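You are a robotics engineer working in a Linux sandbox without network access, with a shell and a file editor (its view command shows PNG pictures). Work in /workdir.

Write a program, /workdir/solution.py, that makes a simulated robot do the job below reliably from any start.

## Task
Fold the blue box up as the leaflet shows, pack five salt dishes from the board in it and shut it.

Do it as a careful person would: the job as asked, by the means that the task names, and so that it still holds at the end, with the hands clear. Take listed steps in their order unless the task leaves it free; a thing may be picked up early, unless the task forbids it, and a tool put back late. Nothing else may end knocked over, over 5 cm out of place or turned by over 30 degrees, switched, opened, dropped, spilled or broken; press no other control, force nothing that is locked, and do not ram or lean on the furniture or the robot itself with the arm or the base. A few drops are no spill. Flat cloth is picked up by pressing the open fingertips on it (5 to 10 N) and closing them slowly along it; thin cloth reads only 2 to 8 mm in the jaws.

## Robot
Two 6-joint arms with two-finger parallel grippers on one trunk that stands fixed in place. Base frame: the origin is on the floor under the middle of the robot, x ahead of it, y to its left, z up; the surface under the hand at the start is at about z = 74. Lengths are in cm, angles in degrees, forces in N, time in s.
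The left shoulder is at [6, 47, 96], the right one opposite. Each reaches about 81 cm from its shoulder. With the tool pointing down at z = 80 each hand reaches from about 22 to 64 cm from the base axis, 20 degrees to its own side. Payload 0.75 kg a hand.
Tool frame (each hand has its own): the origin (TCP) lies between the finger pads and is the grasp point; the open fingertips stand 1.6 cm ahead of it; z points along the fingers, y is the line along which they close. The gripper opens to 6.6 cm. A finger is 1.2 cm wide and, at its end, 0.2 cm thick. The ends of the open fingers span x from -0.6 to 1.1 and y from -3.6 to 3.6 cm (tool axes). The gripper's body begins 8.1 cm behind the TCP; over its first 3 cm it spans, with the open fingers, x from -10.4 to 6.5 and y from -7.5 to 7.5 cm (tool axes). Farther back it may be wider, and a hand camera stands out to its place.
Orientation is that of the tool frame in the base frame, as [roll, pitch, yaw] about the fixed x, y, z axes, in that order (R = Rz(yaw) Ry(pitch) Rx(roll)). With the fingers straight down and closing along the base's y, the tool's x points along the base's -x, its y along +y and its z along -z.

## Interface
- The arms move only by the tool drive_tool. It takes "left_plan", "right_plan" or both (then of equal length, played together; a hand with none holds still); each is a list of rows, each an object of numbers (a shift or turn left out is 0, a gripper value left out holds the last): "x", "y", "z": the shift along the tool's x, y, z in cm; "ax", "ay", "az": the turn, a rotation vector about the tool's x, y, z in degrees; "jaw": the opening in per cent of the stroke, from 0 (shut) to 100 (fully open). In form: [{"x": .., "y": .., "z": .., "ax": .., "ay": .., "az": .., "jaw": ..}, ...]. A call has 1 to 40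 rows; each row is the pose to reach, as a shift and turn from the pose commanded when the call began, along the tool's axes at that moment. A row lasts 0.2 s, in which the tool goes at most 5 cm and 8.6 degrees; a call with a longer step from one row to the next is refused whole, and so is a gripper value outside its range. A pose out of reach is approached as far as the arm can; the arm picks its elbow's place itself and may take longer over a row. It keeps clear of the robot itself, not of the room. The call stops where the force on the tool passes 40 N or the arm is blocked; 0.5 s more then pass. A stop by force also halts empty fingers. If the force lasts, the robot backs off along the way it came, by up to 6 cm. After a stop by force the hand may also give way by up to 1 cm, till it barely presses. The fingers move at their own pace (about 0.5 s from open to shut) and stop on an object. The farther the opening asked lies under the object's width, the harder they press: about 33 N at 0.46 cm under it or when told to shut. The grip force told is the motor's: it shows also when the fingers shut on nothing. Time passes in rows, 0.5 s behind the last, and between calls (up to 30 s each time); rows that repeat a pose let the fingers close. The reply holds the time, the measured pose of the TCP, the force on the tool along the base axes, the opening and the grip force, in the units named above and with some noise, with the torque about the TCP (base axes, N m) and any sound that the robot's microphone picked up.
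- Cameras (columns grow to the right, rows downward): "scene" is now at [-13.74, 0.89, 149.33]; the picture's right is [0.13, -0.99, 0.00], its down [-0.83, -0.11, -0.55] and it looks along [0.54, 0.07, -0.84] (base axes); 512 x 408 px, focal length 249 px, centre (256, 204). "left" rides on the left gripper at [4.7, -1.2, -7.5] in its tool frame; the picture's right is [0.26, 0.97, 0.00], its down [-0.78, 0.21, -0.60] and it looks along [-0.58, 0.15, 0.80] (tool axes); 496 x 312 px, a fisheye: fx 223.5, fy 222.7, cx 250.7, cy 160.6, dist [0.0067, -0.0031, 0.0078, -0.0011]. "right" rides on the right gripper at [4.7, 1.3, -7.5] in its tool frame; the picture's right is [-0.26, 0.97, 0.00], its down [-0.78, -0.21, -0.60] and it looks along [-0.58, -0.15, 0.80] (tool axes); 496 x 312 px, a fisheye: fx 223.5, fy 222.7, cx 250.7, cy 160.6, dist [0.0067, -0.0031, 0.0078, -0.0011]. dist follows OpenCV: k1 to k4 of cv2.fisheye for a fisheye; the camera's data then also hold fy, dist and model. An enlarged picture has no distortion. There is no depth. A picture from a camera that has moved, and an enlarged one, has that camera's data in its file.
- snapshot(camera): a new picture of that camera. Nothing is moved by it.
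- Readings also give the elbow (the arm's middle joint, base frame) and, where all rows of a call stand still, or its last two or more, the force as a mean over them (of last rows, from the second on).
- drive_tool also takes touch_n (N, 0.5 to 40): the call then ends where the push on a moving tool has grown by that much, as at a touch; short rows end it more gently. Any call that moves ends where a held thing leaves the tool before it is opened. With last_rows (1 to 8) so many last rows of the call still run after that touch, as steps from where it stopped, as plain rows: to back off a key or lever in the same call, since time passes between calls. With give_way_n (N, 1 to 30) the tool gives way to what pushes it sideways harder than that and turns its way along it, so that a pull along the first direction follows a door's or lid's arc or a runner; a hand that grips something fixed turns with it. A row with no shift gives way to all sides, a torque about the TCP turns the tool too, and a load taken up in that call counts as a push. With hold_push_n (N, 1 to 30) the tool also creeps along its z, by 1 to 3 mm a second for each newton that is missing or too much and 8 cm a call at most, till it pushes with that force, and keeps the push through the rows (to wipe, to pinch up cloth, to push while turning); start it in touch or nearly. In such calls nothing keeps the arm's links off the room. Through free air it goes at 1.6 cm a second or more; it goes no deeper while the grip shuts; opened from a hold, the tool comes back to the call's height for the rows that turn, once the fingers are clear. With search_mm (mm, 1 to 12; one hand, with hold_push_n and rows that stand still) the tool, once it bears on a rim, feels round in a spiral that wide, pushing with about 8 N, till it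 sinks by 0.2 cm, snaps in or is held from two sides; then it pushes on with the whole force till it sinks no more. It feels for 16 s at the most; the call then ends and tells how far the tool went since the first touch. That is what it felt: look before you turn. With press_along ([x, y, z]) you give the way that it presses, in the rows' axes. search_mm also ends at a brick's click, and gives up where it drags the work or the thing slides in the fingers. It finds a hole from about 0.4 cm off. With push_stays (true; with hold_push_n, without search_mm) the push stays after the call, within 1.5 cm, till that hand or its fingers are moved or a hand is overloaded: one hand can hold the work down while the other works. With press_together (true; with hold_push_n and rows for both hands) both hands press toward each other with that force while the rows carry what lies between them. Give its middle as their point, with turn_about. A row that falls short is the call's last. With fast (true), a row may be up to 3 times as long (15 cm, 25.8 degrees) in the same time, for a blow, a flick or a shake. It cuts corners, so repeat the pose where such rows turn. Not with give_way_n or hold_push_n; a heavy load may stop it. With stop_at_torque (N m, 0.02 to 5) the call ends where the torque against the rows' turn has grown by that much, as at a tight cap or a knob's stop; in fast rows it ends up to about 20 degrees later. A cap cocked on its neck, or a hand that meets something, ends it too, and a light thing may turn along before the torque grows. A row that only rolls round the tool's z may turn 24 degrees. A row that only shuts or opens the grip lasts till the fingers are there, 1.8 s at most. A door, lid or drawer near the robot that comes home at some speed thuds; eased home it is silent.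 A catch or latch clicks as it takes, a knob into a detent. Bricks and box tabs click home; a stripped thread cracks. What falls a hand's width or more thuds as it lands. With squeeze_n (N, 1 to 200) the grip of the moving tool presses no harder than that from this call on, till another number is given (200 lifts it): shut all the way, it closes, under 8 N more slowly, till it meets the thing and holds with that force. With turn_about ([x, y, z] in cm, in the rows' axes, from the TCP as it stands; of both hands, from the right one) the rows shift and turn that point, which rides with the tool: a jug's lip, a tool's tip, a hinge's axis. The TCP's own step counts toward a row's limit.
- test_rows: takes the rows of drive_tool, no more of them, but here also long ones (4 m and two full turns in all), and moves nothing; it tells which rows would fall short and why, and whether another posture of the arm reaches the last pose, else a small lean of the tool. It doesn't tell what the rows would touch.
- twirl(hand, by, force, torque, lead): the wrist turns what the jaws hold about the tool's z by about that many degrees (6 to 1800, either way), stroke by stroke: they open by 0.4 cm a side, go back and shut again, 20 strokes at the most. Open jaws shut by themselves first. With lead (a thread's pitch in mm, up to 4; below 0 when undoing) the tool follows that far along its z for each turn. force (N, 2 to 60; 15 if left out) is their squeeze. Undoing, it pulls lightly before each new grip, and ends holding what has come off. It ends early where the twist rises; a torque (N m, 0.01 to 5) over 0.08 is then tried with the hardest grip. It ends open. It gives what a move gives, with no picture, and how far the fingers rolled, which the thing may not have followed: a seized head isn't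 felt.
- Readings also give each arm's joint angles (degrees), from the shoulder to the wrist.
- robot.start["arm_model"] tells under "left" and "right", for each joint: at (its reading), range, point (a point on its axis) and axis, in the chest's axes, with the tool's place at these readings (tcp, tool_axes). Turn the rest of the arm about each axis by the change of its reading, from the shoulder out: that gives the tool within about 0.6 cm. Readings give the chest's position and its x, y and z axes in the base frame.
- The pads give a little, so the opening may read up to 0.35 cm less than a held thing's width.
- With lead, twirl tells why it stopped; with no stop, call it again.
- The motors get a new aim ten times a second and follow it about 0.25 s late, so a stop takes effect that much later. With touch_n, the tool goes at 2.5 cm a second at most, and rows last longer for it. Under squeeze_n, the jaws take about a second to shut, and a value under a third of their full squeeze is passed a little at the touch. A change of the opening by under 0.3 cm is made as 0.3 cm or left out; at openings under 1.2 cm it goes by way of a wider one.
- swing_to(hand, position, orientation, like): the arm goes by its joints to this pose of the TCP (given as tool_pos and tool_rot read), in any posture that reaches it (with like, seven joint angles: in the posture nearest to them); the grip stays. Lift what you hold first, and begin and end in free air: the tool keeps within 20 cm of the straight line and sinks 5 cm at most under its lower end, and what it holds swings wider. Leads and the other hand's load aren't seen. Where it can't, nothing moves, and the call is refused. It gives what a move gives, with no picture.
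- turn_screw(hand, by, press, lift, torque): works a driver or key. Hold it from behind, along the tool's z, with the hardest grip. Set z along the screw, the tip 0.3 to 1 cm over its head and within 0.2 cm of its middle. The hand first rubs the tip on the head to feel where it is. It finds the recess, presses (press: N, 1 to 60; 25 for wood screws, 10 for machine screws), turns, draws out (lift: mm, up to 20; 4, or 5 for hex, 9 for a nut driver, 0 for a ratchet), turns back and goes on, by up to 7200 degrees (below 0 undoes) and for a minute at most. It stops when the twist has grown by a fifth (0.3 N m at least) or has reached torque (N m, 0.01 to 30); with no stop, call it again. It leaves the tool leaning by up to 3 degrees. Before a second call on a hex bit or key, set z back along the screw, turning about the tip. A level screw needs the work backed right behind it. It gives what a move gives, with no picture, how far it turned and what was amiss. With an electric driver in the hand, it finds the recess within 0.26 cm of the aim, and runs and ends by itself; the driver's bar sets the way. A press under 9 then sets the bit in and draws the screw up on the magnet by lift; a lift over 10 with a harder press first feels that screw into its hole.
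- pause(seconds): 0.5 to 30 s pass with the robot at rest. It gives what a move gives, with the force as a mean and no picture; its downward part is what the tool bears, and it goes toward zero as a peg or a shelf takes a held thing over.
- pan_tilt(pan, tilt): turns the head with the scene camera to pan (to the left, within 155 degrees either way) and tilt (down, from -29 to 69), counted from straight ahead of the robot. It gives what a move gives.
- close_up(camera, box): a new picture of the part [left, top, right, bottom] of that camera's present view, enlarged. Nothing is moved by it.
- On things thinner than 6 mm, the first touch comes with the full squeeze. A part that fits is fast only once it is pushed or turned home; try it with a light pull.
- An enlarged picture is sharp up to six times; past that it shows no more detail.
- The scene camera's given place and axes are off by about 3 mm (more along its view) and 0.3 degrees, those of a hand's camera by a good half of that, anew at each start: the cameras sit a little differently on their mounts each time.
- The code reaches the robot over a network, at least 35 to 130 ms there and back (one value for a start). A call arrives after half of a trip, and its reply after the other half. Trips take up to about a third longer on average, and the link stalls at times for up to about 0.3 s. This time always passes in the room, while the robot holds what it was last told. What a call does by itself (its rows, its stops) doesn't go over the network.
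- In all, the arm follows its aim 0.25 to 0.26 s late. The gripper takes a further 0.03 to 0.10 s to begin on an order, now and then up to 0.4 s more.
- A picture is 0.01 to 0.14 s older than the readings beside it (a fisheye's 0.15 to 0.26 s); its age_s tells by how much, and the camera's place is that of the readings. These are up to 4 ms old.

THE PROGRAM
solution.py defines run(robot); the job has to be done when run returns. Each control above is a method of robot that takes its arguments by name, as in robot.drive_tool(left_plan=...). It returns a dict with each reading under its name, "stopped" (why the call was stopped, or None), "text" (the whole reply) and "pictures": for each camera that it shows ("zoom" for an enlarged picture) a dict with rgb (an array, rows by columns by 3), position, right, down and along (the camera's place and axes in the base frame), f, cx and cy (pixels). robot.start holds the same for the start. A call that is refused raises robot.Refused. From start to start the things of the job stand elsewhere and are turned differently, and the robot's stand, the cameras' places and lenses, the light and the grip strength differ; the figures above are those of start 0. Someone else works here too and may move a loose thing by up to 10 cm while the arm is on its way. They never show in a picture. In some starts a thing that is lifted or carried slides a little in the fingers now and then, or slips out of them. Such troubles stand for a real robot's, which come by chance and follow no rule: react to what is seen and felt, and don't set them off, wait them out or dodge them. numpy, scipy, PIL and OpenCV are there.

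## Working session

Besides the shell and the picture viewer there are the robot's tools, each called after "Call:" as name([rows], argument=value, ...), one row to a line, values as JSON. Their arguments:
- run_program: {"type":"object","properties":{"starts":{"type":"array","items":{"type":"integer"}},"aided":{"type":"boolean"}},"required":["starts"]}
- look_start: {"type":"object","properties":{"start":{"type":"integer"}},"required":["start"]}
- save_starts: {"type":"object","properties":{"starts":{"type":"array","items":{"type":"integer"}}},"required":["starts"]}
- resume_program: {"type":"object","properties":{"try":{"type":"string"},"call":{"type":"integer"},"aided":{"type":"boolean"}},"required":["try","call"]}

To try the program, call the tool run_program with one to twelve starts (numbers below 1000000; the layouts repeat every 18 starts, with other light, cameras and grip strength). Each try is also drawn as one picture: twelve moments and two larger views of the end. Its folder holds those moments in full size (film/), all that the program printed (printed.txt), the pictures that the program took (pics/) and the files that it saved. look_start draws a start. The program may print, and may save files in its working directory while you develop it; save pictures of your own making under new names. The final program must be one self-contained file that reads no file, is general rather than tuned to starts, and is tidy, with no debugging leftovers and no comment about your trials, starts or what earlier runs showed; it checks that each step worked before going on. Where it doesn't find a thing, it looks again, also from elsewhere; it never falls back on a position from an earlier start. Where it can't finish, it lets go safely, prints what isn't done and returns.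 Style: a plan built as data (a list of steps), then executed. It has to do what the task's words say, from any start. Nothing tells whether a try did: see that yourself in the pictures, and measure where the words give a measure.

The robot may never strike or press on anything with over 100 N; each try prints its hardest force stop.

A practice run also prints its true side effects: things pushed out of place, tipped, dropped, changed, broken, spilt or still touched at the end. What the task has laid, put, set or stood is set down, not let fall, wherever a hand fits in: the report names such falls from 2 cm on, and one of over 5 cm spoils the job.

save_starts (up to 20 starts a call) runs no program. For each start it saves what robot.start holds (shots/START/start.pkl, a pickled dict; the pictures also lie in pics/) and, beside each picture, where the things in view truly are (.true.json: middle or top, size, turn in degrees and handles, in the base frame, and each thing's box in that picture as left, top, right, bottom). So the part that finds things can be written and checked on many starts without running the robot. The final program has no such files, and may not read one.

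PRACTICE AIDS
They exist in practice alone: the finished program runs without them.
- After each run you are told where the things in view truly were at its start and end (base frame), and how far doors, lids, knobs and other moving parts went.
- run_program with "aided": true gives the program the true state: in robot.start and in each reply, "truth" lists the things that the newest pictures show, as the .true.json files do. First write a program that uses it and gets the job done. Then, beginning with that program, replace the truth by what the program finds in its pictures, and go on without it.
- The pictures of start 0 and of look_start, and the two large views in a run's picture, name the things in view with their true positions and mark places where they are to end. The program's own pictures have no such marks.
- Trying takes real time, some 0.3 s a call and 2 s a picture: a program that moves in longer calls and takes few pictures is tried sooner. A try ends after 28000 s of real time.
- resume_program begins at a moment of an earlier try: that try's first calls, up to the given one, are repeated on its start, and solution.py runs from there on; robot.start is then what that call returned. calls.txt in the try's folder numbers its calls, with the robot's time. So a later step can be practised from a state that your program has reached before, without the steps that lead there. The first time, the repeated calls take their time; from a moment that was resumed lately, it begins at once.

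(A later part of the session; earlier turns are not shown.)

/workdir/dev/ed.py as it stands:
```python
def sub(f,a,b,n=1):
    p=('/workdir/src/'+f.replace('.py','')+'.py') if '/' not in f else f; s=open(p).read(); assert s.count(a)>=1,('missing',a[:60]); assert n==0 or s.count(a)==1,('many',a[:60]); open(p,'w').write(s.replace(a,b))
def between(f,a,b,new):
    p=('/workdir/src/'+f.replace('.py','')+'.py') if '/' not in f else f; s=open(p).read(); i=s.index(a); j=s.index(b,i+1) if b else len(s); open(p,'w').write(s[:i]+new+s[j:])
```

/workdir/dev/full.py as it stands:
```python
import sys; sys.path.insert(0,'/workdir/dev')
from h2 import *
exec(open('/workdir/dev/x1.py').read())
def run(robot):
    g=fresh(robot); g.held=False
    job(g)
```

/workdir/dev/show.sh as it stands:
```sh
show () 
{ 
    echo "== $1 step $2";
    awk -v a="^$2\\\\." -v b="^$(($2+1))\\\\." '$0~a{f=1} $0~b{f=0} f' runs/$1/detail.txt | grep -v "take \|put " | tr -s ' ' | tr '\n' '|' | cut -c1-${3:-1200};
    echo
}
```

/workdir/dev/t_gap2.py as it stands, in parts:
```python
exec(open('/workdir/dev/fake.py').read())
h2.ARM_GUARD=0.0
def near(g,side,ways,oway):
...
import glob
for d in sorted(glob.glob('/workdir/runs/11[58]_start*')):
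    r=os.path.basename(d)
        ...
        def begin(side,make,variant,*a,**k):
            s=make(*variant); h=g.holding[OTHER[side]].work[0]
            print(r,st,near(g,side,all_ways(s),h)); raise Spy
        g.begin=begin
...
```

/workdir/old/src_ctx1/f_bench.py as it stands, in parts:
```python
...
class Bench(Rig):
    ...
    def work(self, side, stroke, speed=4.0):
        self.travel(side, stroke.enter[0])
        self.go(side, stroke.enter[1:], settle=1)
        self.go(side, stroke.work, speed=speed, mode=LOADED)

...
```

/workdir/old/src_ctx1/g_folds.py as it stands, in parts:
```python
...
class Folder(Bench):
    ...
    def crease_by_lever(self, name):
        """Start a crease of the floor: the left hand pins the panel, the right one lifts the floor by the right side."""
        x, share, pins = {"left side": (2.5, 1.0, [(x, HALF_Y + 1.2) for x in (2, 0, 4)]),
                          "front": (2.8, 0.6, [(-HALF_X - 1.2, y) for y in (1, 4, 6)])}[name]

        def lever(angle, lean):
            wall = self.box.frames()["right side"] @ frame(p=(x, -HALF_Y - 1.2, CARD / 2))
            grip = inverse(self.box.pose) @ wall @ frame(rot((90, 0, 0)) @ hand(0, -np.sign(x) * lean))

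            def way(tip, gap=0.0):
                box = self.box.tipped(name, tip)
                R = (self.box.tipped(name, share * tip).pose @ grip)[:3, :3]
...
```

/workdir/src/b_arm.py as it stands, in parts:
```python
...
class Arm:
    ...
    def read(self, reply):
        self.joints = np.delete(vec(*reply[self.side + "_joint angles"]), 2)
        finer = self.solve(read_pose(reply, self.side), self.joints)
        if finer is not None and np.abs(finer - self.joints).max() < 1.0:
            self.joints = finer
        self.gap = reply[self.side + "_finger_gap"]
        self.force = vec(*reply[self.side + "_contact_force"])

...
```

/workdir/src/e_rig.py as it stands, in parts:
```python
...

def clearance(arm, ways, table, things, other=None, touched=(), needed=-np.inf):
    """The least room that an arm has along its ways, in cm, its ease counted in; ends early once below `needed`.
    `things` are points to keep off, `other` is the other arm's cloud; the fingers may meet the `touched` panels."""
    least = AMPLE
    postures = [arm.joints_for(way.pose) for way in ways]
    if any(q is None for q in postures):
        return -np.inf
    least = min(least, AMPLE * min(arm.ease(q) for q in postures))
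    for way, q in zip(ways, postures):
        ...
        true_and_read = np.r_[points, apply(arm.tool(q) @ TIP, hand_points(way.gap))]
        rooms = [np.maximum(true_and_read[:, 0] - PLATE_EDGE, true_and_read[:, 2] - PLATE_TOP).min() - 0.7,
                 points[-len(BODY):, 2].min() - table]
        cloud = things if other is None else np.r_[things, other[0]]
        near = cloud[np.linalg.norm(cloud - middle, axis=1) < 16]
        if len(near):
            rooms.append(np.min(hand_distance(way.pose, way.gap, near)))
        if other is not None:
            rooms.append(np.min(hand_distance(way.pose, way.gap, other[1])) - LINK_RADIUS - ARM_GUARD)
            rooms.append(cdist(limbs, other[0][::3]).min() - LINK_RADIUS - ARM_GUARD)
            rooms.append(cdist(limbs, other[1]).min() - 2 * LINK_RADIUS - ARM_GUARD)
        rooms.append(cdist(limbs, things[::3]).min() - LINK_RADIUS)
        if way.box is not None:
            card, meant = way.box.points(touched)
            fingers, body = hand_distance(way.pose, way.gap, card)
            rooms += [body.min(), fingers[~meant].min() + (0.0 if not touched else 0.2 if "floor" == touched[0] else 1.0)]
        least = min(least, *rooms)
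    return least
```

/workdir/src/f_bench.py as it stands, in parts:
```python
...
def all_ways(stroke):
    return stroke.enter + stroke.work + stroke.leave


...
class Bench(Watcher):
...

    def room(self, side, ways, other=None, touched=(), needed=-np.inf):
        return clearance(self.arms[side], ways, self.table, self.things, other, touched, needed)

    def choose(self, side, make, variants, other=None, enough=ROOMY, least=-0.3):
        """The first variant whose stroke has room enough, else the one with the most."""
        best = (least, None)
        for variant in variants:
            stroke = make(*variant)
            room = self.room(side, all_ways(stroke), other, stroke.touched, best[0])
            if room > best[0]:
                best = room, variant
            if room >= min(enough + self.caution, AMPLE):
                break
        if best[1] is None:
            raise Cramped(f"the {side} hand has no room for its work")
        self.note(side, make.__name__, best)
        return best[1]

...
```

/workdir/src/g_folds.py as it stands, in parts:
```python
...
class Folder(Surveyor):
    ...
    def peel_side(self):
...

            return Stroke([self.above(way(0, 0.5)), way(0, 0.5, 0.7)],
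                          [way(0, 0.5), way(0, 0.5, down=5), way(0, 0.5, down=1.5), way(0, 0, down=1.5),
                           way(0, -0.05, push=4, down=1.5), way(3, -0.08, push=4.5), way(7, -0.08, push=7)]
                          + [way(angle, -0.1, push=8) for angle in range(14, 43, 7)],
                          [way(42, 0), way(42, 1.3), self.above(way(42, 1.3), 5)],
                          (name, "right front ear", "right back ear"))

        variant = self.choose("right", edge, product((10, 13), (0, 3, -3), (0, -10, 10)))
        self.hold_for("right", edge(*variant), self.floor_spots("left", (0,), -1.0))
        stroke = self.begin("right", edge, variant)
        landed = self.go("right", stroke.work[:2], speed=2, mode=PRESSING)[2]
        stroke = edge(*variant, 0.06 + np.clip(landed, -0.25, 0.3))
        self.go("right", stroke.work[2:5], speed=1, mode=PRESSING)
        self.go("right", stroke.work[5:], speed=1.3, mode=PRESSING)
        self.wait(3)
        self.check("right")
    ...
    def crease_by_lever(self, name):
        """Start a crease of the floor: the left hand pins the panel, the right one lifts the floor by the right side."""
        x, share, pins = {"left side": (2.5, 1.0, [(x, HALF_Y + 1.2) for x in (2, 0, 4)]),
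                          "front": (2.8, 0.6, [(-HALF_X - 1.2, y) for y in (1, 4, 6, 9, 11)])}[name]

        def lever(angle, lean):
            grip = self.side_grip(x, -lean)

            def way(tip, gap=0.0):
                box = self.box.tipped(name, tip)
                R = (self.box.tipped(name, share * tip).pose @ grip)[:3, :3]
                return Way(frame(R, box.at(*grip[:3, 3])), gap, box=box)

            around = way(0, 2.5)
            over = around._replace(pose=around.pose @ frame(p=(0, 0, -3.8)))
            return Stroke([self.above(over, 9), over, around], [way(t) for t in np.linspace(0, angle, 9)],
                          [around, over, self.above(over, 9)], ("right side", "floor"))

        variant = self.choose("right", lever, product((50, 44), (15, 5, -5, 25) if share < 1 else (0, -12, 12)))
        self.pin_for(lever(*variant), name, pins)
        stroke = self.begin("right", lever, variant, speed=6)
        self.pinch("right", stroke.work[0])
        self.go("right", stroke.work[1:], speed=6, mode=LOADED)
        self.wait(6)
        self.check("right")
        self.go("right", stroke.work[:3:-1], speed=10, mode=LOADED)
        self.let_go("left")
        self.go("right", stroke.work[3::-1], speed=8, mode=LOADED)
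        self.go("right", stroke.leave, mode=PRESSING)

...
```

```bash
cd /workdir; export OMP_NUM_THREADS=1 OPENBLAS_NUM_THREADS=1; python3 - <<'EOF'
exec(open('/workdir/dev/ed.py').read())
sub('e_rig','''def clearance(arm, ways, table, things, other=None, touched=(), needed=-np.inf):''','''def clearance(arm, ways, table, things, other=None, touched=(), needed=-np.inf, guard=ARM_GUARD):''')
sub('e_rig','''other[1])) - LINK_RADIUS - ARM_GUARD)
            rooms.append(cdist(limbs, other[0][::3]).min() - LINK_RADIUS - ARM_GUARD)
            rooms.append(cdist(limbs, other[1]).min() - 2 * LINK_RADIUS - ARM_GUARD)''','''other[1])) - LINK_RADIUS - guard)
            rooms.append(cdist(limbs, other[0][::3]).min() - LINK_RADIUS - guard)
            rooms.append(cdist(limbs, other[1]).min() - 2 * LINK_RADIUS - guard)''')
sub('f_bench','''    def room(self, side, ways, other=None, touched=(), needed=-np.inf):
        return clearance(self.arms[side], ways, self.table, self.things, other, touched, needed)
''','''    def room(self, side, ways, other=None, touched=(), needed=-np.inf, guard=ARM_GUARD):
        return clearance(self.arms[side], ways, self.table, self.things, other, touched, needed, guard)
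''')
sub('f_bench','''        """The first variant whose stroke has room enough, else the one with the most."""
        best = (least, None)
        for variant in variants:
            stroke = make(*variant)
            room = self.room(side, all_ways(stroke), other, stroke.touched, best[0])
''','''        """The first variant whose stroke has room enough, else the one with the most.
        The other arm goes through its cloud only while this one is at its work."""
        best = (least, None)
        for variant in variants:
            stroke = make(*variant)
            room = self.room(side, stroke.enter + stroke.leave, other, stroke.touched, best[0], guard=0.0)
            if room > best[0]:
                room = min(room, self.room(side, stroke.work, other, stroke.touched, best[0]))
''')
EOF
sed -i 's/^h2.ARM_GUARD=0.0/#/' dev/t_gap2.py; sed -i 's/11\[58\]_start/1[12][582]_start/' dev/t_gap2.py; sed -i "s/print(r,st,near(g,side,all_ways(s),h))/print(r,st,[x[4] for x in near(g,side,all_ways(s),h)],[n[2] for n in g.notes if n[1]=='holder'])/" dev/t_gap2.py; python3 dev/t_gap2.py 2>&1 | sort -k2,2n -s | sed 's/np.float64//g' | grep -v "^11[25]_\|^128"; cat dev/all.py | head -40
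```

```text
118_start54 8 [8.6, 11.9] [((1.0656686713913595), (6.6, (17, 12.5), -25, 36))]
118_start55 8 [9.8, 13.9] [(1.5, (6.6, (17, 12.5), 0, 24))]
118_start59 8 [8.7, 11.9] [((1.0706733624268434), (6.6, (17, 12.5), -25, 30))]
118_start70 8 [8.8, 10.7] [((0.4569156401024941), (3.5, (15, 12.5), -25, 42))]
118_start71 8 [7.0, 12.6] [(1.5, (6.6, (17, 12.5), 0, 36))]
118_start72 8 [7.4, 13.2] [(1.5, (6.6, (17, 12.5), 0, 36))]
118_start73 8 [10.3, 13.7] [(1.5, (6.6, (17, 12.5), 0, 24))]
118_start74 8 [10.3, 12.3] [((1.0009548648615854), (6.6, (17, 12.5), -25, 36))]
118_start76 8 [5.4, 12.6] [((1.1190311495918113), (6.6, (17, 12.5), 0, 42))]
118_start82 8 [6.8, 12.5] [((1.0106795843874834), (6.6, (17, 12.5), 0, 42))]
118_start85 8 [7.8, 12.9] [((1.0269380512506405), (6.6, (17, 12.5), 0, 30))]
118_start88 8 [8.2, 10.5] [((0.4786639707417528), (3.5, (15, 12.5), -25, 42))]
122_start106 8 [7.7, 12.3] [((1.3755029983756917), (6.6, (17, 12.5), -25, 36))]
122_start70 8 [8.6, 10.7] [((0.23786209356842403), (3.5, (15, 12.5), -25, 42))]
122_start75 8 [7.0, 11.6] [((0.8901577597151658), (3.5, (15, 12.5), -25, 30))]
122_start78 8 [6.4, 12.1] [((0.9210326597715923), (6.6, (17, 12.5), -25, 30))]
122_start79 8 [8.9, 12.4] [((1.3093167960403675), (6.6, (17, 12.5), -25, 36))]
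122_start81 8 [6.2, 11.9] [((0.9749687042980248), (6.6, (15, 12.5), 0, 30))]
122_start83 8 [7.6, 12.5] [((1.1863138623749538), (6.6, (17, 12.5), 0, 30))]
122_start84 8 [5.7, 11.5] [((0.660315562963186), (6.6, (15, 12.5), 0, 30))]
122_start86 8 [6.0, 11.6] [((1.0049541399033028), (6.6, (15, 12.5), 0, 30))]
122_start87 8 [8.2, 13.4] [((1.1704753859166122), (6.6, (17, 12.5), 0, 36))]
122_start88 8 [8.8, 10.7] [((0.19587006501929416), (3.5, (15, 12.5), -25, 42))]
122_start94 8 [7.3, 11.4] [((0.3500671663431545), (3.5, (15, 12.5), -25, 36))]
118_start54 12 [16.6, 7.0] [((1.1095181828372362), (6.6, (6.3, (6.0)), -25, 42))]
118_start55 12 [15.3, 7.2] [(1.5, (6.6, (6.3, (6.0)), -25, 36))]
118_start59 12 [15.6, 7.8] [(1.5, (6.6, (6.3, (6.0)), -25, 36))]
118_start71 12 [14.8, 7.6] [((1.4860078655517386), (6.6, (6.3, (6.0)), -25, 36))]
118_start72 12 [16.6, 6.5] [((1.0094562449143236), (6.6, (6.3, (6.0)), -25, 42))]
118_start73 12 [15.2, 7.4] [(1.5, (6.6, (6.3, (6.0)), -25, 36))]
118_start74 12 [18.6, 6.7] [((1.220798175599601), (6.6, (6.3, (6.0)), -25, 42))]
118_start76 12 [16.7, 7.4] [((1.1921299295467849), (6.6, (6.3, (7.5)), -25, 36))]
118_start82 12 [17.4, 8.5] [((0.894142105631726), (6.6, (6.3, (9.0)), -25, 30))]
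118_start85 12 [15.1, 7.0] [(1.5, (6.6, (6.3, (6.0)), -25, 36))]
122_start106 12 [17.2, 7.5] [((1.0396477804333593), (6.6, (6.3, (6.0)), -25, 42))]
122_start70 12 [16.3, 7.3] [((1.0614367057388918), (6.6, (6.3, (6.0)), -25, 30))]
122_start75 12 [16.2, 6.9] [((1.3222198041937767), (6.6, (6.3, (7.5)), -25, 36))]
122_start78 12 [14.1, 6.5] [((1.1635588582518013), (6.6, (6.3, (6.0)), -25, 36))]
122_start79 12 [14.9, 6.2] [((1.1963451726274643), (6.6, (6.3, (6.0)), -25, 36))]
122_start81 12 [16.8, 8.0] [((1.1840160196566991), (6.6, (6.3, (6.0)), -25, 42))]
122_start83 12 [13.0, 7.1] [((1.0800030179078588), (6.6, (6.3, (6.0)), -25, 30))]
122_start84 12 [14.5, 6.9] [((1.108869653420375), (6.6, (6.3, (6.0)), -25, 36))]
122_start86 12 [14.7, 6.8] [((1.0130343842456897), (6.6, (6.3, (6.0)), -25, 36))]
122_start87 12 [17.4, 6.9] [((1.0653803322781663), (6.6, (6.3, (6.0)), -25, 42))]
122_start88 12 [18.3, 7.7] [((0.9878415450558897), (6.6, (6.3, (7.5)), -25, 36))]
122_start94 12 [17.0, 6.7] [((1.1217678264717659), (6.6, (6.3, (6.0)), -25, 42))]
exec(open('/workdir/dev/fake.py').read())
def one(s):
    g=layout(s); out=['== %d %s'%(s,where(g))]; last=where(g); t0=time.time()
    for k,step in enumerate(PLAN):
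        g.notes=[]
        try: g.carry_out(step); err=''
        except Trouble as e:
            err='FAIL %s: %s'%(step.name,e); g.box=g.box.folded(step.expect)
        w=where(g); low=['%s %s %.1f'%(n[0][0],n[1],n[2][0]) for n in g.notes if len(n)==3 and isinstance(n[2],tuple) and n[2][0]<0.45]
        mv=''.join('%s%d '%(n[1][0],n[2]) for n in g.notes if n[0]=='MOVE' and (n[1]=='board' or n[2]>34))
        txt=' '.join(filter(None,[w if w!=last else '','; '.join(dict.fromkeys(low)),mv,err])); last=w
        if txt: out.append('[%d] %s'%(k,txt))
    return ' '.join(out)+''
if __name__=='__main__':
    import multiprocessing as mp
    with mp.Pool(2) as p:
        for r in p.imap(one,[int(a) for a in sys.argv[1:]] or range(18)): print(r,flush=True)
```

```bash
cd /workdir; source dev/show.sh; for s in 83 84 86; do show 122_start$s 1 150; done; show 122_start75 10 150; show 122_start78 16 150; show 122_start78 19 150
```

```text
== 122_start83 step 1
1.peel_side c48| right slide 1.5 [0, 0]| [57] (36.7 -20.0 -8) | right slide 1.5 [0, 0]| [66] (35.2 -18.8 -7) | right slide 1.5 [0, 0]| [73] (34.8 -17.

== 122_start84 step 1
1.peel_side c57| right slide 1.5 [0, 0]| right edge 1.1 [10, 0, 0]| left holder 1.5 [6.6, [0.0, 3.5], 0, 42]| NOTE 76 r5 r force| NOTE 78 r10 r force|

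== 122_start86 step 1
1.peel_side c57| right slide 1.5 [0, 0]| [65] (37.4 -21.5 -7) | right slide 1.5 [0, 0]| [74] (36.6 -20.1 -7) | right slide 1.5 [0, 0]| [83] (36.3 -19.

== 122_start75 step 10
10.crease_by_lever c277| right slide 1.5 [0, 0]| [281] (35.5 -19.4 -31) | right lever 1.5 [50, -5]| left pin 0.2 [[-7.3, 11.0], 25, 24, -12]| [296] lf

== 122_start78 step 16
16.fold_wing c398| right swing 1.0 [0, 0]| left rest 0.1 [90, -9, 40, -25]| NOTE 406 left OOR: row 6 (row 6: the arm would meet the robot's body; shor

== 122_start78 step 19
19.pack_dish c486| board err 0.6 1| gap 3.17| gap 3.17| trouble a dish is not held| board err 1.0 1| BOARD ERR 1.0 1| board err 0.6 1| gap 3.8| gap 3.
```

```bash
cd /workdir; source dev/show.sh; for s in 83 84 86; do show 122_start$s 1 900; done; show 122_start75 10 1200; show 122_start78 16 900; show 122_start78 19 600
```

```text
== 122_start83 step 1
1.peel_side c48| right slide 1.5 [0, 0]| [57] (36.7 -20.0 -8) | right slide 1.5 [0, 0]| [66] (35.2 -18.8 -7) | right slide 1.5 [0, 0]| [73] (34.8 -17.4 -7) | right edge 1.5 [10, 0, 0]| left holder 1.5 [6.6, [0.0, 0.5], 0, 42]| right edge 1.5 [10, 0, 0]| [107] rs=8| right edge 1.5 [10, 0, 0]| [121] rs=25|

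== 122_start84 step 1
1.peel_side c57| right slide 1.5 [0, 0]| right edge 1.1 [10, 0, 0]| left holder 1.5 [6.6, [0.0, 3.5], 0, 42]| NOTE 76 r5 r force| NOTE 78 r10 r force| NOTE 80 r19 r force| trouble the right hand meets too much force| [88] (33.4 -19.1 -29) | right edge 1.5 [10, 0, -10]| left holder 1.5 [6.6, [0.0, 2.0], 0, 42]| [110] rs=14|

== 122_start86 step 1
1.peel_side c57| right slide 1.5 [0, 0]| [65] (37.4 -21.5 -7) | right slide 1.5 [0, 0]| [74] (36.6 -20.1 -7) | right slide 1.5 [0, 0]| [83] (36.3 -19.9 -7) | right edge 1.5 [10, 0, 0]| left holder 1.5 [6.6, [0.0, 3.5], 0, 42]| [104] rs=8| right slide 1.5 [0, 0]| [114] (34.6 -18.2 -6) | right edge 1.5 [10, 0, 0]| left holder 1.5 [6.6, [0.0, 0.5], 0, 42]| [134] rs=28|

== 122_start75 step 10
10.crease_by_lever c277| right slide 1.5 [0, 0]| [281] (35.5 -19.4 -31) | right lever 1.5 [50, -5]| left pin 0.2 [[-7.3, 11.0], 25, 24, -12]| [296] lfe=103 ERR lfe 84/103| [309] front=6 ls=85 lfe=90| right lever 1.5 [50, -5]| left pin 0.3 [[-7.3, 11.0], 25, 24, -12]| [316] front=2 ls=88 lfe=110 ERR lfe 86/110| [330] front=6 ls=83 lfe=92| right lever 1.5 [50, -5]| left pin 0.4 [[-7.3, 1.0], 25, 24, -12]| [337] TILT 4| [351] front=20|

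== 122_start78 step 16
16.fold_wing c398| right swing 1.0 [0, 0]| left rest 0.1 [90, -9, 40, -25]| NOTE 406 left OOR: row 6 (row 6: the arm would meet the robot's body; short by 0.6 cm and 1.0 degrees)| trouble the left hand cannot reach its way| [411] (34.8 -11.5 -95) back=43| right swing 1.0 [10, 0]| left rest 1.5 [90, -9, 25, -25]| [435] (34.7 -10.6 -92) top=90 inner=89 lw=91|

== 122_start78 step 19
19.pack_dish c486| board err 0.6 1| gap 3.17| gap 3.17| trouble a dish is not held| board err 1.0 1| BOARD ERR 1.0 1| board err 0.6 1| gap 3.8| gap 3.8| gap 3.8| board err 1.0 1| BOARD ERR 1.0 1| dishes 3+2 |
```

```bash
cd /workdir; grep -n "^1\.peel" -A32 runs/122_start84/detail.txt | cut -c1-200; sed -n 72,84p runs/122_start84/calls.txt | cut -c1-250; grep -n "^10\.crease" -A32 runs/122_start75/detail.txt | cut -c1-200
```

```text
10:1.peel_side c57
11-   right slide 1.5 [0, 0]
12-   right edge 1.1 [10, 0, 0]
13-   left holder 1.5 [6.6, [0.0, 3.5], 0, 42]
14-  NOTE 76 r5 r force
15-  NOTE 78 r10 r force
16-  NOTE 80 r19 r force
17-   trouble the right hand meets too much force
18-  [88] (33.4 -19.1 -29) 
19-   right edge 1.5 [10, 0, -10]
20-   left holder 1.5 [6.6, [0.0, 2.0], 0, 42]
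21-  [110] rs=14
22-2.fold_side c110
23-   right overbend 0.8 [1.0, 24, 12, 3]
24-  [122] rs=56
25-3.crease_by_lever c122
26-   right slide 0.9 [2, -12]
27-  [133] (35.6 -18.2 1) 
28-   right lever 1.5 [50, 0]
29-   left pin 1.5 [[2.0, 14.4], 0, 12, 0]
30-  [154] ls=23 lw=5
31-4.fold_side c154
32-   left overbend 0.4 [1.0, 24, 0, -3]
33-   right holder 1.5 [6.6, [0.0, 1.0], 25, 36]
34-  [172] ls=95 lfe=-43 lbe=-43
35-5.fold_side c172
36-   right overbend 1.5 [1.5, 30, 0, 0]
37-   left holder 1.3 [6.6, [0.0, 5.0], -25, 36]
38-  [192] rs=96 rfe=-45 rbe=-45
39-6.fold_ear c192
40-   right ear 1.5 [152, 0, 0]
41-  [206] rs=90 rbe=88
42-7.fold_ear c206
72 141.0 s drive_tool
73 141.0 s close_up
74 142.9 s drive_tool
75 144.3 s drive_tool
76 146.1 s drive_tool
77 147.3 s drive_tool
78 149.8 s drive_tool
79 151.0 s drive_tool
80 155.3 s drive_tool
81 156.5 s drive_tool
82 159.4 s drive_tool
83 161.4 s drive_tool
84 161.5 s close_up
53:10.crease_by_lever c277
54-   right slide 1.5 [0, 0]
55-  [281] (35.5 -19.4 -31) 
56-   right lever 1.5 [50, -5]
57-   left pin 0.2 [[-7.3, 11.0], 25, 24, -12]
58-  [296] lfe=103 ERR lfe 84/103
59-  [309] front=6 ls=85 lfe=90
60-   right lever 1.5 [50, -5]
61-   left pin 0.3 [[-7.3, 11.0], 25, 24, -12]
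62-  [316] front=2 ls=88 lfe=110 ERR lfe 86/110
63-  [330] front=6 ls=83 lfe=92
64-   right lever 1.5 [50, -5]
65-   left pin 0.4 [[-7.3, 1.0], 25, 24, -12]
66-  [337]  TILT 4
67-  [351] front=20
68-11.raise_front c351
69-   right under_flap 1.4 [-12.4, 10, 30, -12]
70-   left holder 1.1 [6.6, [4.5, 6.0], -25, 30]
71-  [368] front=42
72-12.roll_front c368
73-   right roll 1.1 [180, -7.0, -12]
74-   left holder 0.6 [6.6, [6.3, 7.5], -25, 42]
75-  [377] ls=80
76-   trouble the tabs do not click into their slots
77-  [394] (32.6 -17.1 3) top=19 inner=58 back=4 ls=77 lw=4 ERR inner 42/58 top 40/19
78-  [402] front=52
79-   right roll -0.2 [180, -7.0, 5]
80-   left holder 1.5 [6.6, [6.3, 7.5], -25, 30]
81-  [404] lfe=86 ERR ls 89/77 inner 41/58 top 39/19
82-  [409] back=0
83-  NOTE 412  right OOR: row 7 (row 7: joint 6 at its end (1 is at the shoulder); short by 0.1 cm and 3.0 degrees)
84-   trouble the right hand cannot reach its way
85-  [419] back=4
```

```bash
cd /workdir; for d in runs/11[058]_start* runs/122_start*; do awk -v n=$(basename $d) '/^10\.crease/{f=1;s=n":";next} /^11\./{if(f)print s; f=0} f&&/left pin|front=|lfe=|trouble|NOTE/{gsub(/^ +/,""); s=s" | "$0}' $d/detail.txt | cut -c1-260; done; ls runs/122_start84/ | head -30; ls runs/122_start84/film
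```

```text
115_start54: | left pin 0.4 [[-7.3, 1.0], -25, 24, 12] | [287] front=24
115_start55: | left pin 0.6 [[-7.3, 1.0], 25, 24, -12] | [262] front=20 rfe=87
115_start56: | left pin 0.5 [[-7.3, 1.0], 25, 24, -12] | [276] front=22 rs=92
115_start57: | left pin 0.1 [[-7.3, 1.0], -25, 36, 12] | [316] (35.7 -17.8 9) front=22
115_start58: | left pin 0.4 [[-7.3, 4.0], -50, 12, 12] | [283] front=20 ls=88 lfe=83
115_start59: | left pin 0.3 [[-7.3, 1.0], -50, 24, 12] | [277] front=23
115_start61: | left pin 0.4 [[-7.3, 1.0], 25, 24, -12] | [315] front=22
115_start63: | left pin 0.6 [[-7.3, 1.0], 25, 24, -12] | [287] front=23 ls=86
115_start64: | left pin 0.4 [[-7.3, 11.0], 25, 24, -12] | [260] lfe=92 ERR lfe 80/92 | [274] (35.3 -18.6 -1) front=7 ls=81 lfe=88 rbe=90 | left pin 0.3 [[-7.3, 11.0], 0, 36, -12] | [281] front=0 lfe=101 ERR lfe 86/101 | [295] front=5 lfe=94 | left pin 0.3 [[-7
115_start66: | left pin 0.6 [[-7.3, 1.0], 25, 24, -12] | [326] front=22 rs=92
115_start67: | left pin 0.4 [[-7.3, 1.0], -50, 24, 12] | [334] front=22 ls=87 MISFIT 29
115_start70: | left pin 0.1 [[-7.3, 4.0], -50, 12, 0] | [239] front=22
118_start54: | left pin 0.6 [[-7.3, 1.0], 25, 24, -12] | [311] front=24
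118_start55: | left pin 0.7 [[-7.3, 1.0], -25, 24, 12] | [280] (36.5 -14.8 7) front=23 rs=92
118_start59: | left pin 0.6 [[-7.3, 1.0], 25, 24, -12] | [302] (36.6 -14.9 8) front=23
118_start71: | left pin 0.5 [[-7.3, 1.0], 25, 24, -12] | [291] front=23
118_start72: | left pin 0.6 [[-7.3, 1.0], 25, 24, -12] | [299] front=24
118_start73: | left pin 0.6 [[-7.3, 1.0], 25, 24, -12] | [295] front=22
118_start74: | left pin 0.6 [[-7.3, 1.0], 25, 24, -12] | [303] front=19
118_start76: | left pin 0.6 [[-7.3, 1.0], 25, 24, -12] | [298] front=23
118_start82: | left pin 0.8 [[-7.3, 6.0], -25, 12, 12] | [313] front=19
118_start85: | left pin 0.6 [[-7.3, 4.0], -50, 12, 12] | [291] front=22
122_start106: | left pin 0.2 [[-7.3, 4.0], -50, 12, 0] | [299] front=21
122_start70: | left pin 0.3 [[-7.3, 4.0], -50, 12, 0] | [281] front=22 rs=92
122_start75: | left pin 0.2 [[-7.3, 11.0], 25, 24, -12] | [296] lfe=103 ERR lfe 84/103 | [309] front=6 ls=85 lfe=90 | left pin 0.3 [[-7.3, 11.0], 25, 24, -12] | [316] front=2 ls=88 lfe=110 ERR lfe 86/110 | [330] front=6 ls=83 lfe=92 | left pin 0.4 [[-7.3, 1.0]
122_start78: | left pin -0.0 [[-7.3, 1.0], 25, 24, -12] | [292] front=21
122_start79: | left pin 0.3 [[-7.3, 1.0], -25, 24, 12] | [320] front=22
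122_start81: | left pin 0.6 [[-7.3, 1.0], 25, 24, -12] | [287] front=23
122_start83: | left pin 0.6 [[-7.3, 4.0], -50, 12, 12] | [335] front=20
122_start84: | left pin 0.6 [[-7.3, 1.0], 25, 24, -12] | [304] front=20
122_start86: | left pin 0.5 [[-7.3, 1.0], 25, 24, -12] | [352] front=21
122_start87: | left pin 0.6 [[-7.3, 1.0], 25, 24, -12] | [281] front=23
122_start88: | left pin 0.1 [[-7.3, 1.0], -50, 24, 12] | [292] front=25
122_start94: | left pin 0.4 [[-7.3, 4.0], 0, 24, 0] | [332] front=20
calls.txt
d0057.pkl
d0059.pkl
d0065.pkl
d0068.pkl
d0073.pkl
d0088.pkl
d0091.pkl
d0093.pkl
d0098.pkl
d0110.pkl
d0112.pkl
d0122.pkl
d0126.pkl
d0133.pkl
d0135.pkl
d0140.pkl
d0154.pkl
d0156.pkl
d0161.pkl
d0172.pkl
d0176.pkl
d0181.pkl
d0192.pkl
d0194.pkl
d0206.pkl
d0208.pkl
d0219.pkl
d0224.pkl
d0229.pkl
00_0s.png
01_33s.png
02_88s.png
03_122s.png
04_183s.png
05_288s.png
06_425s.png
07_656s.png
08_775s.png
09_911s.png
10_1128s.png
11_1316s.png
```

```bash
cd /workdir; python3 - <<'EOF'
exec(open('/workdir/dev/ed.py').read())
sub('g_folds','for y in (1, 4, 6, 9, 11)]','for y in (1, 4, 6)]')
EOF
head -12 runs/122_start84/detail.txt | cut -c1-200; grep -n "^ *7[0-9]\b\|\[7[0-9]\]\|\[8[0-3]\]" runs/122_start84/log.txt | cut -c1-260 | head -20; head -c 1500 runs/122_start84/printed.txt; cat dev/res.py; for d in runs/11[058]_start* runs/122_start*; do awk -v n=$(basename $d) '/^1\.peel/{f=1;s=n":";next} /^2\./{if(f)print s; f=0} f&&/right edge|rs=|trouble|NOTE/{gsub(/^ +/,""); gsub(/right edge/,"e"); s=s" | "$0}' $d/detail.txt | cut -c1-200; done
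```

```text
   calibrated [5, 7] [0.59 0.48 0.44 0.51 0.8  0.48 0.78 0.67 0.27 0.69 0.88 0.5  0.17] [ 34.74 -23.05  74.09] [ 0.06 -0.1   0.17  0.03 -0.29 -0.36]
   box (34.7 -23.0 -29) board [41.  7.] 90.0 leaflet [ 63.  -16.5] 2.0 5
0.push_board c48
   board err 0.4 1
   dishes 5+0 
   right pushing 1.5 [1, 0, 0, 15]
   board err 1.7 1
   BOARD ERR 1.7 1
   wished [0.  2.8] board [41.  9.] 90.0 true [41.3, 7.3] -89.0
1.peel_side c57
   right slide 1.5 [0, 0]
   right edge 1.1 [10, 0, 0]
"""res.py RUNPREFIX STEP [LAST]: a stub that resumes any start of that run at that step (found by the robot's pose)"""
import sys
run,k=sys.argv[1],int(sys.argv[2]); last=int(sys.argv[3]) if len(sys.argv)>3 else k
extra=sys.argv[4] if len(sys.argv)>4 else 'pass'
open('/workdir/solution.py','w').write(f'''import sys; sys.path.insert(0,'/workdir/dev')
from h2 import *
def run(robot):
    best=None
    for f in glob.glob('/workdir/runs/{run}*/s{k:02d}.pkl'):
        o,n=pickle.load(open(f,'rb'))
        e=sum(np.abs(np.delete(vec(*robot.start[s+"_joint angles"]),2)-o['arms'][s].joints).sum() for s in SIDES)
        if best is None or e<best[0]: best=e,f.split('/')[-2]
    g=load(robot,best[1]+'/s{k:02d}'); g.held=True; print('from',best[1],round(best[0],1))
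    {extra}
    try:
        for st in PLAN[{k}:{last}+1]:
            if not g.attempt(st.name,g.carry_out,st): print('FAILED',st.name); break
    except Exception: print(traceback.format_exc()[-900:])
''')
import glob,pickle,re
for f in sorted(glob.glob(f'/workdir/runs/{run}*/log.txt')):
    m=re.search(rf'^{k}\.\w+ c(\d+)',open(f).read(),re.M)
    if m: print(f.split('/')[-2],m.group(1))
115_start54: | e 1.5 [10, 0, 0] | [86] rs=10
115_start55: | e 1.5 [10, 0, 0] | [76] rs=23
115_start56: | e 1.5 [10, 0, 0] | [77] rs=26
115_start57: | e 1.5 [10, 0, 0] | [86] rs=4 | e 1.5 [10, 0, 0] | [100] rs=30
115_start58: | e 1.5 [10, 0, 0] | [93] rs=20
115_start59: | e 1.5 [10, 0, 0] | [77] rs=25
115_start61: | e 1.5 [10, 0, 0] | [95] rs=17
115_start63: | e 1.5 [10, 0, -10] | e 1.5 [10, 0, -10] | [91] rs=6 | e 1.5 [10, 0, -10] | [105] rs=21
115_start64: | e 1.4 [10, 0, 0] | [86] rs=15
115_start66: | e 1.1 [10, 0, 0] | [86] rs=9 | e 1.2 [10, 0, 0] | NOTE 92 r5 r force | NOTE 94 r10 r force | NOTE 96 r18 r force | trouble the right hand meets too much force | e 1.5 [10, 0, -10] | [12
115_start67: | e 1.5 [10, 0, 0] | [83] rs=26 MISFIT 12
115_start70: | e 1.5 [10, 0, 0] | [77] rs=10
118_start54: | e 1.5 [10, 0, 0] | [86] rs=20
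118_start55: | e 1.5 [10, 0, 0] | [76] rs=23
118_start59: | e 1.5 [10, 0, 0] | [77] rs=26
118_start70: | e 1.5 [10, 0, 0] | [76] rs=10 | e 1.5 [10, 0, 0] | [89] rs=27
118_start71: | e 1.5 [10, 0, 0] | [77] rs=9 ERR rs 15/9
118_start72: | e 1.5 [10, 0, 0] | [86] rs=20
118_start73: | e 1.5 [10, 0, 0] | [75] rs=7 | e 1.5 [10, 0, 0] | [89] rs=33
118_start74: | e 1.5 [10, 0, 0] | [77] rs=22
118_start76: | e 1.5 [10, 0, 0] | [84] rs=23
118_start82: | e 1.5 [10, 0, 0] | NOTE 76 r5 r force | e 1.5 [10, 0, 0] | [100] rs=17
118_start85: | e 1.5 [10, 0, 0] | [77] rs=25
118_start88: | e 1.5 [10, 0, 0] | [76] rs=18
122_start106: | e 1.5 [10, 0, 0] | [76] rs=10
122_start70: | e 1.5 [10, 0, 0] | [77] rs=6 | e 1.5 [10, 0, 0] | [91] rs=22
122_start75: | e 1.5 [10, 0, 0] | [85] rs=23
122_start78: | e 1.5 [10, 0, 0] | [76] rs=21
122_start79: | e 1.5 [10, 0, 0] | [93] rs=17
122_start81: | e 1.5 [10, 0, -10] | [75] rs=17
122_start83: | e 1.5 [10, 0, 0] | e 1.5 [10, 0, 0] | [107] rs=8 | e 1.5 [10, 0, 0] | [121] rs=25
122_start84: | e 1.1 [10, 0, 0] | NOTE 76 r5 r force | NOTE 78 r10 r force | NOTE 80 r19 r force | trouble the right hand meets too much force | e 1.5 [10, 0, -10] | [110] rs=14
122_start86: | e 1.5 [10, 0, 0] | [104] rs=8 | e 1.5 [10, 0, 0] | [134] rs=28
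122_start87: | e 1.5 [10, 0, 0] | [76] rs=19
122_start88: | e 1.5 [10, 0, 0] | [76] rs=4 | e 1.5 [10, 0, 0] | [89] rs=23
122_start94: | e 1.5 [10, 0, 0] | [85] rs=21
```

```bash
cd /workdir; export OMP_NUM_THREADS=1 OPENBLAS_NUM_THREADS=1; python3 - <<'EOF'
exec(open('/workdir/dev/ed.py').read())
sub('g_folds','product((10, 13), (0, 3, -3), (0, -10, 10)))','product((10, 13), (0, 3, -3), (0, -10, 10)), enough=1.4)')
EOF
timeout 560 python3 dev/all.py | cut -c1-420; cp dev/full.py solution.py
```

```text
== 0 (29.3 -13.0 -12) [1] (34.0 -17.0 -12) [3] (35.0 -17.0 2) [9] (34.5 -19.5 -31) [10] (35.8 -14.0 8) [14] (35.5 -20.5 -66) [15] (35.5 -13.5 -88)
== 1 (31.0 -17.6 9) [1] (34.0 -17.0 9) [8] r ear 0.4 [9] (35.5 -20.0 -31) [10] (35.8 -15.0 8) [14] (35.5 -20.5 -66) [15] (35.5 -13.5 -88)
== 2 (36.1 -12.8 14) [1] (34.0 -17.0 14) [3] (35.0 -17.0 2) [9] (36.0 -20.0 -31) [10] (35.8 -15.0 8) [14] (35.5 -20.5 -66) [15] (35.5 -13.5 -88) [18] r41 
== 3 (32.8 -27.5 19) [0] b8  [1] (33.0 -18.5 19) [3] (35.0 -17.0 2) [9] (36.0 -20.0 -31) [10] (35.8 -16.5 4) [14] (35.5 -20.5 -66) [15] (35.5 -13.5 -88) [24] b8 
== 4 (42.7 -26.0 13) [0] b8  [1] (34.0 -19.0 13) [3] (35.0 -17.0 2) [9] (36.0 -20.0 -31) [10] (35.8 -17.0 8) l pin 0.3 [14] (35.5 -20.5 -66) [15] (35.5 -13.5 -88) [24] b8 
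== 5 (34.4 -12.7 21) [1] (34.0 -17.0 21) [3] (35.0 -17.0 2) [9] (35.0 -20.0 -31) [10] (35.8 -15.0 8) [14] (35.5 -20.5 -66) [15] (35.5 -13.5 -88)
== 6 (30.4 -13.4 -2) [1] (34.0 -17.0 -2) [9] (36.0 -20.0 -31) [10] (35.8 -16.5 8) [14] (35.5 -20.5 -66) [15] (35.5 -13.5 -88)
== 7 (38.5 -24.3 -15) [0] b3  [1] (34.0 -17.0 -15) [3] (35.0 -17.0 2) [9] (36.0 -20.0 -31) [10] (35.8 -16.5 8) [14] (35.5 -20.5 -66) [15] (35.5 -13.5 -88) [19] r41  [24] b3 
== 8 (35.4 -13.8 4) [1] (34.0 -17.0 4) [9] (36.0 -20.0 -31) [10] (35.8 -15.0 8) [14] (35.5 -20.5 -66) [15] (35.5 -13.5 -88) [18] r41 
== 9 (32.1 -18.4 -25) [0] b3  [3] (34.5 -17.0 2) [9] (35.5 -20.5 -31) [10] (35.3 -17.5 8) l pin 0.1 [14] (35.5 -20.5 -66) [15] (35.5 -13.5 -88) [19] r41  [24] b3 
== 10 (33.1 -27.0 -20) [0] b5  [1] (33.0 -20.0 -20) [3] (35.0 -19.5 -2) [9] (34.5 -19.5 -31) [10] (35.3 -18.0 -0) [14] (35.5 -20.5 -66) [15] (35.5 -13.5 -88) [24] b5 
== 11 (37.2 -20.8 -8) [1] (34.0 -17.0 -8) [3] (35.0 -17.0 2) [9] (36.0 -20.0 -31) [10] (35.8 -17.0 8) l pin 0.3 [14] (35.5 -20.5 -66) [15] (35.5 -13.5 -88)
== 12 (34.4 -23.1 -29) [0] b3  [1] (34.0 -19.0 -29) [3] (35.0 -17.0 2) [4] l overbend 0.2 [9] (36.0 -20.0 -31) [10] (35.8 -17.0 8) l pin 0.3 [14] (35.5 -20.5 -66) [15] (35.5 -13.5 -88) [24] b3 
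== 13 (32.9 -14.4 28) [1] (34.0 -17.0 28) [3] (34.5 -17.0 2) [9] (34.0 -18.5 -31) [10] (34.8 -14.0 8) [14] (35.5 -20.5 -66) [15] (35.5 -13.5 -88)
== 14 (39.1 -23.1 -7) [0] b4  [1] (34.0 -17.0 -7) [3] (35.0 -17.0 2) [9] (36.0 -20.0 -31) [10] (35.8 -17.0 8) l pin 0.3 [14] (35.5 -20.5 -66) [15] (35.5 -13.5 -88) [19] r41  [24] b4 
== 15 (37.0 -18.2 -15) [1] (34.0 -18.0 -15) [3] (35.0 -17.5 2) [9] (35.5 -20.0 -31) [10] (35.8 -15.0 8) [14] (35.5 -20.5 -66) [15] (35.5 -13.5 -88)
== 16 (32.9 -14.2 -13) [1] (33.5 -17.0 -13) [3] (33.0 -16.5 -2) [9] (32.0 -17.0 -31) [10] (33.8 -11.0 -0) l pin 0.3 [14] (35.0 -20.5 -66) [15] (35.5 -13.5 -88) [19] r41 
== 17 (32.8 -13.0 -15) [1] (34.0 -17.0 -15) [3] (35.0 -17.0 2) [9] (36.0 -20.0 -31) [10] (35.8 -15.0 8) [14] (35.5 -20.5 -66) [15] (35.5 -13.5 -88) [18] l take 0.4 [19] l take 0.4 [20] l take 0.4
```

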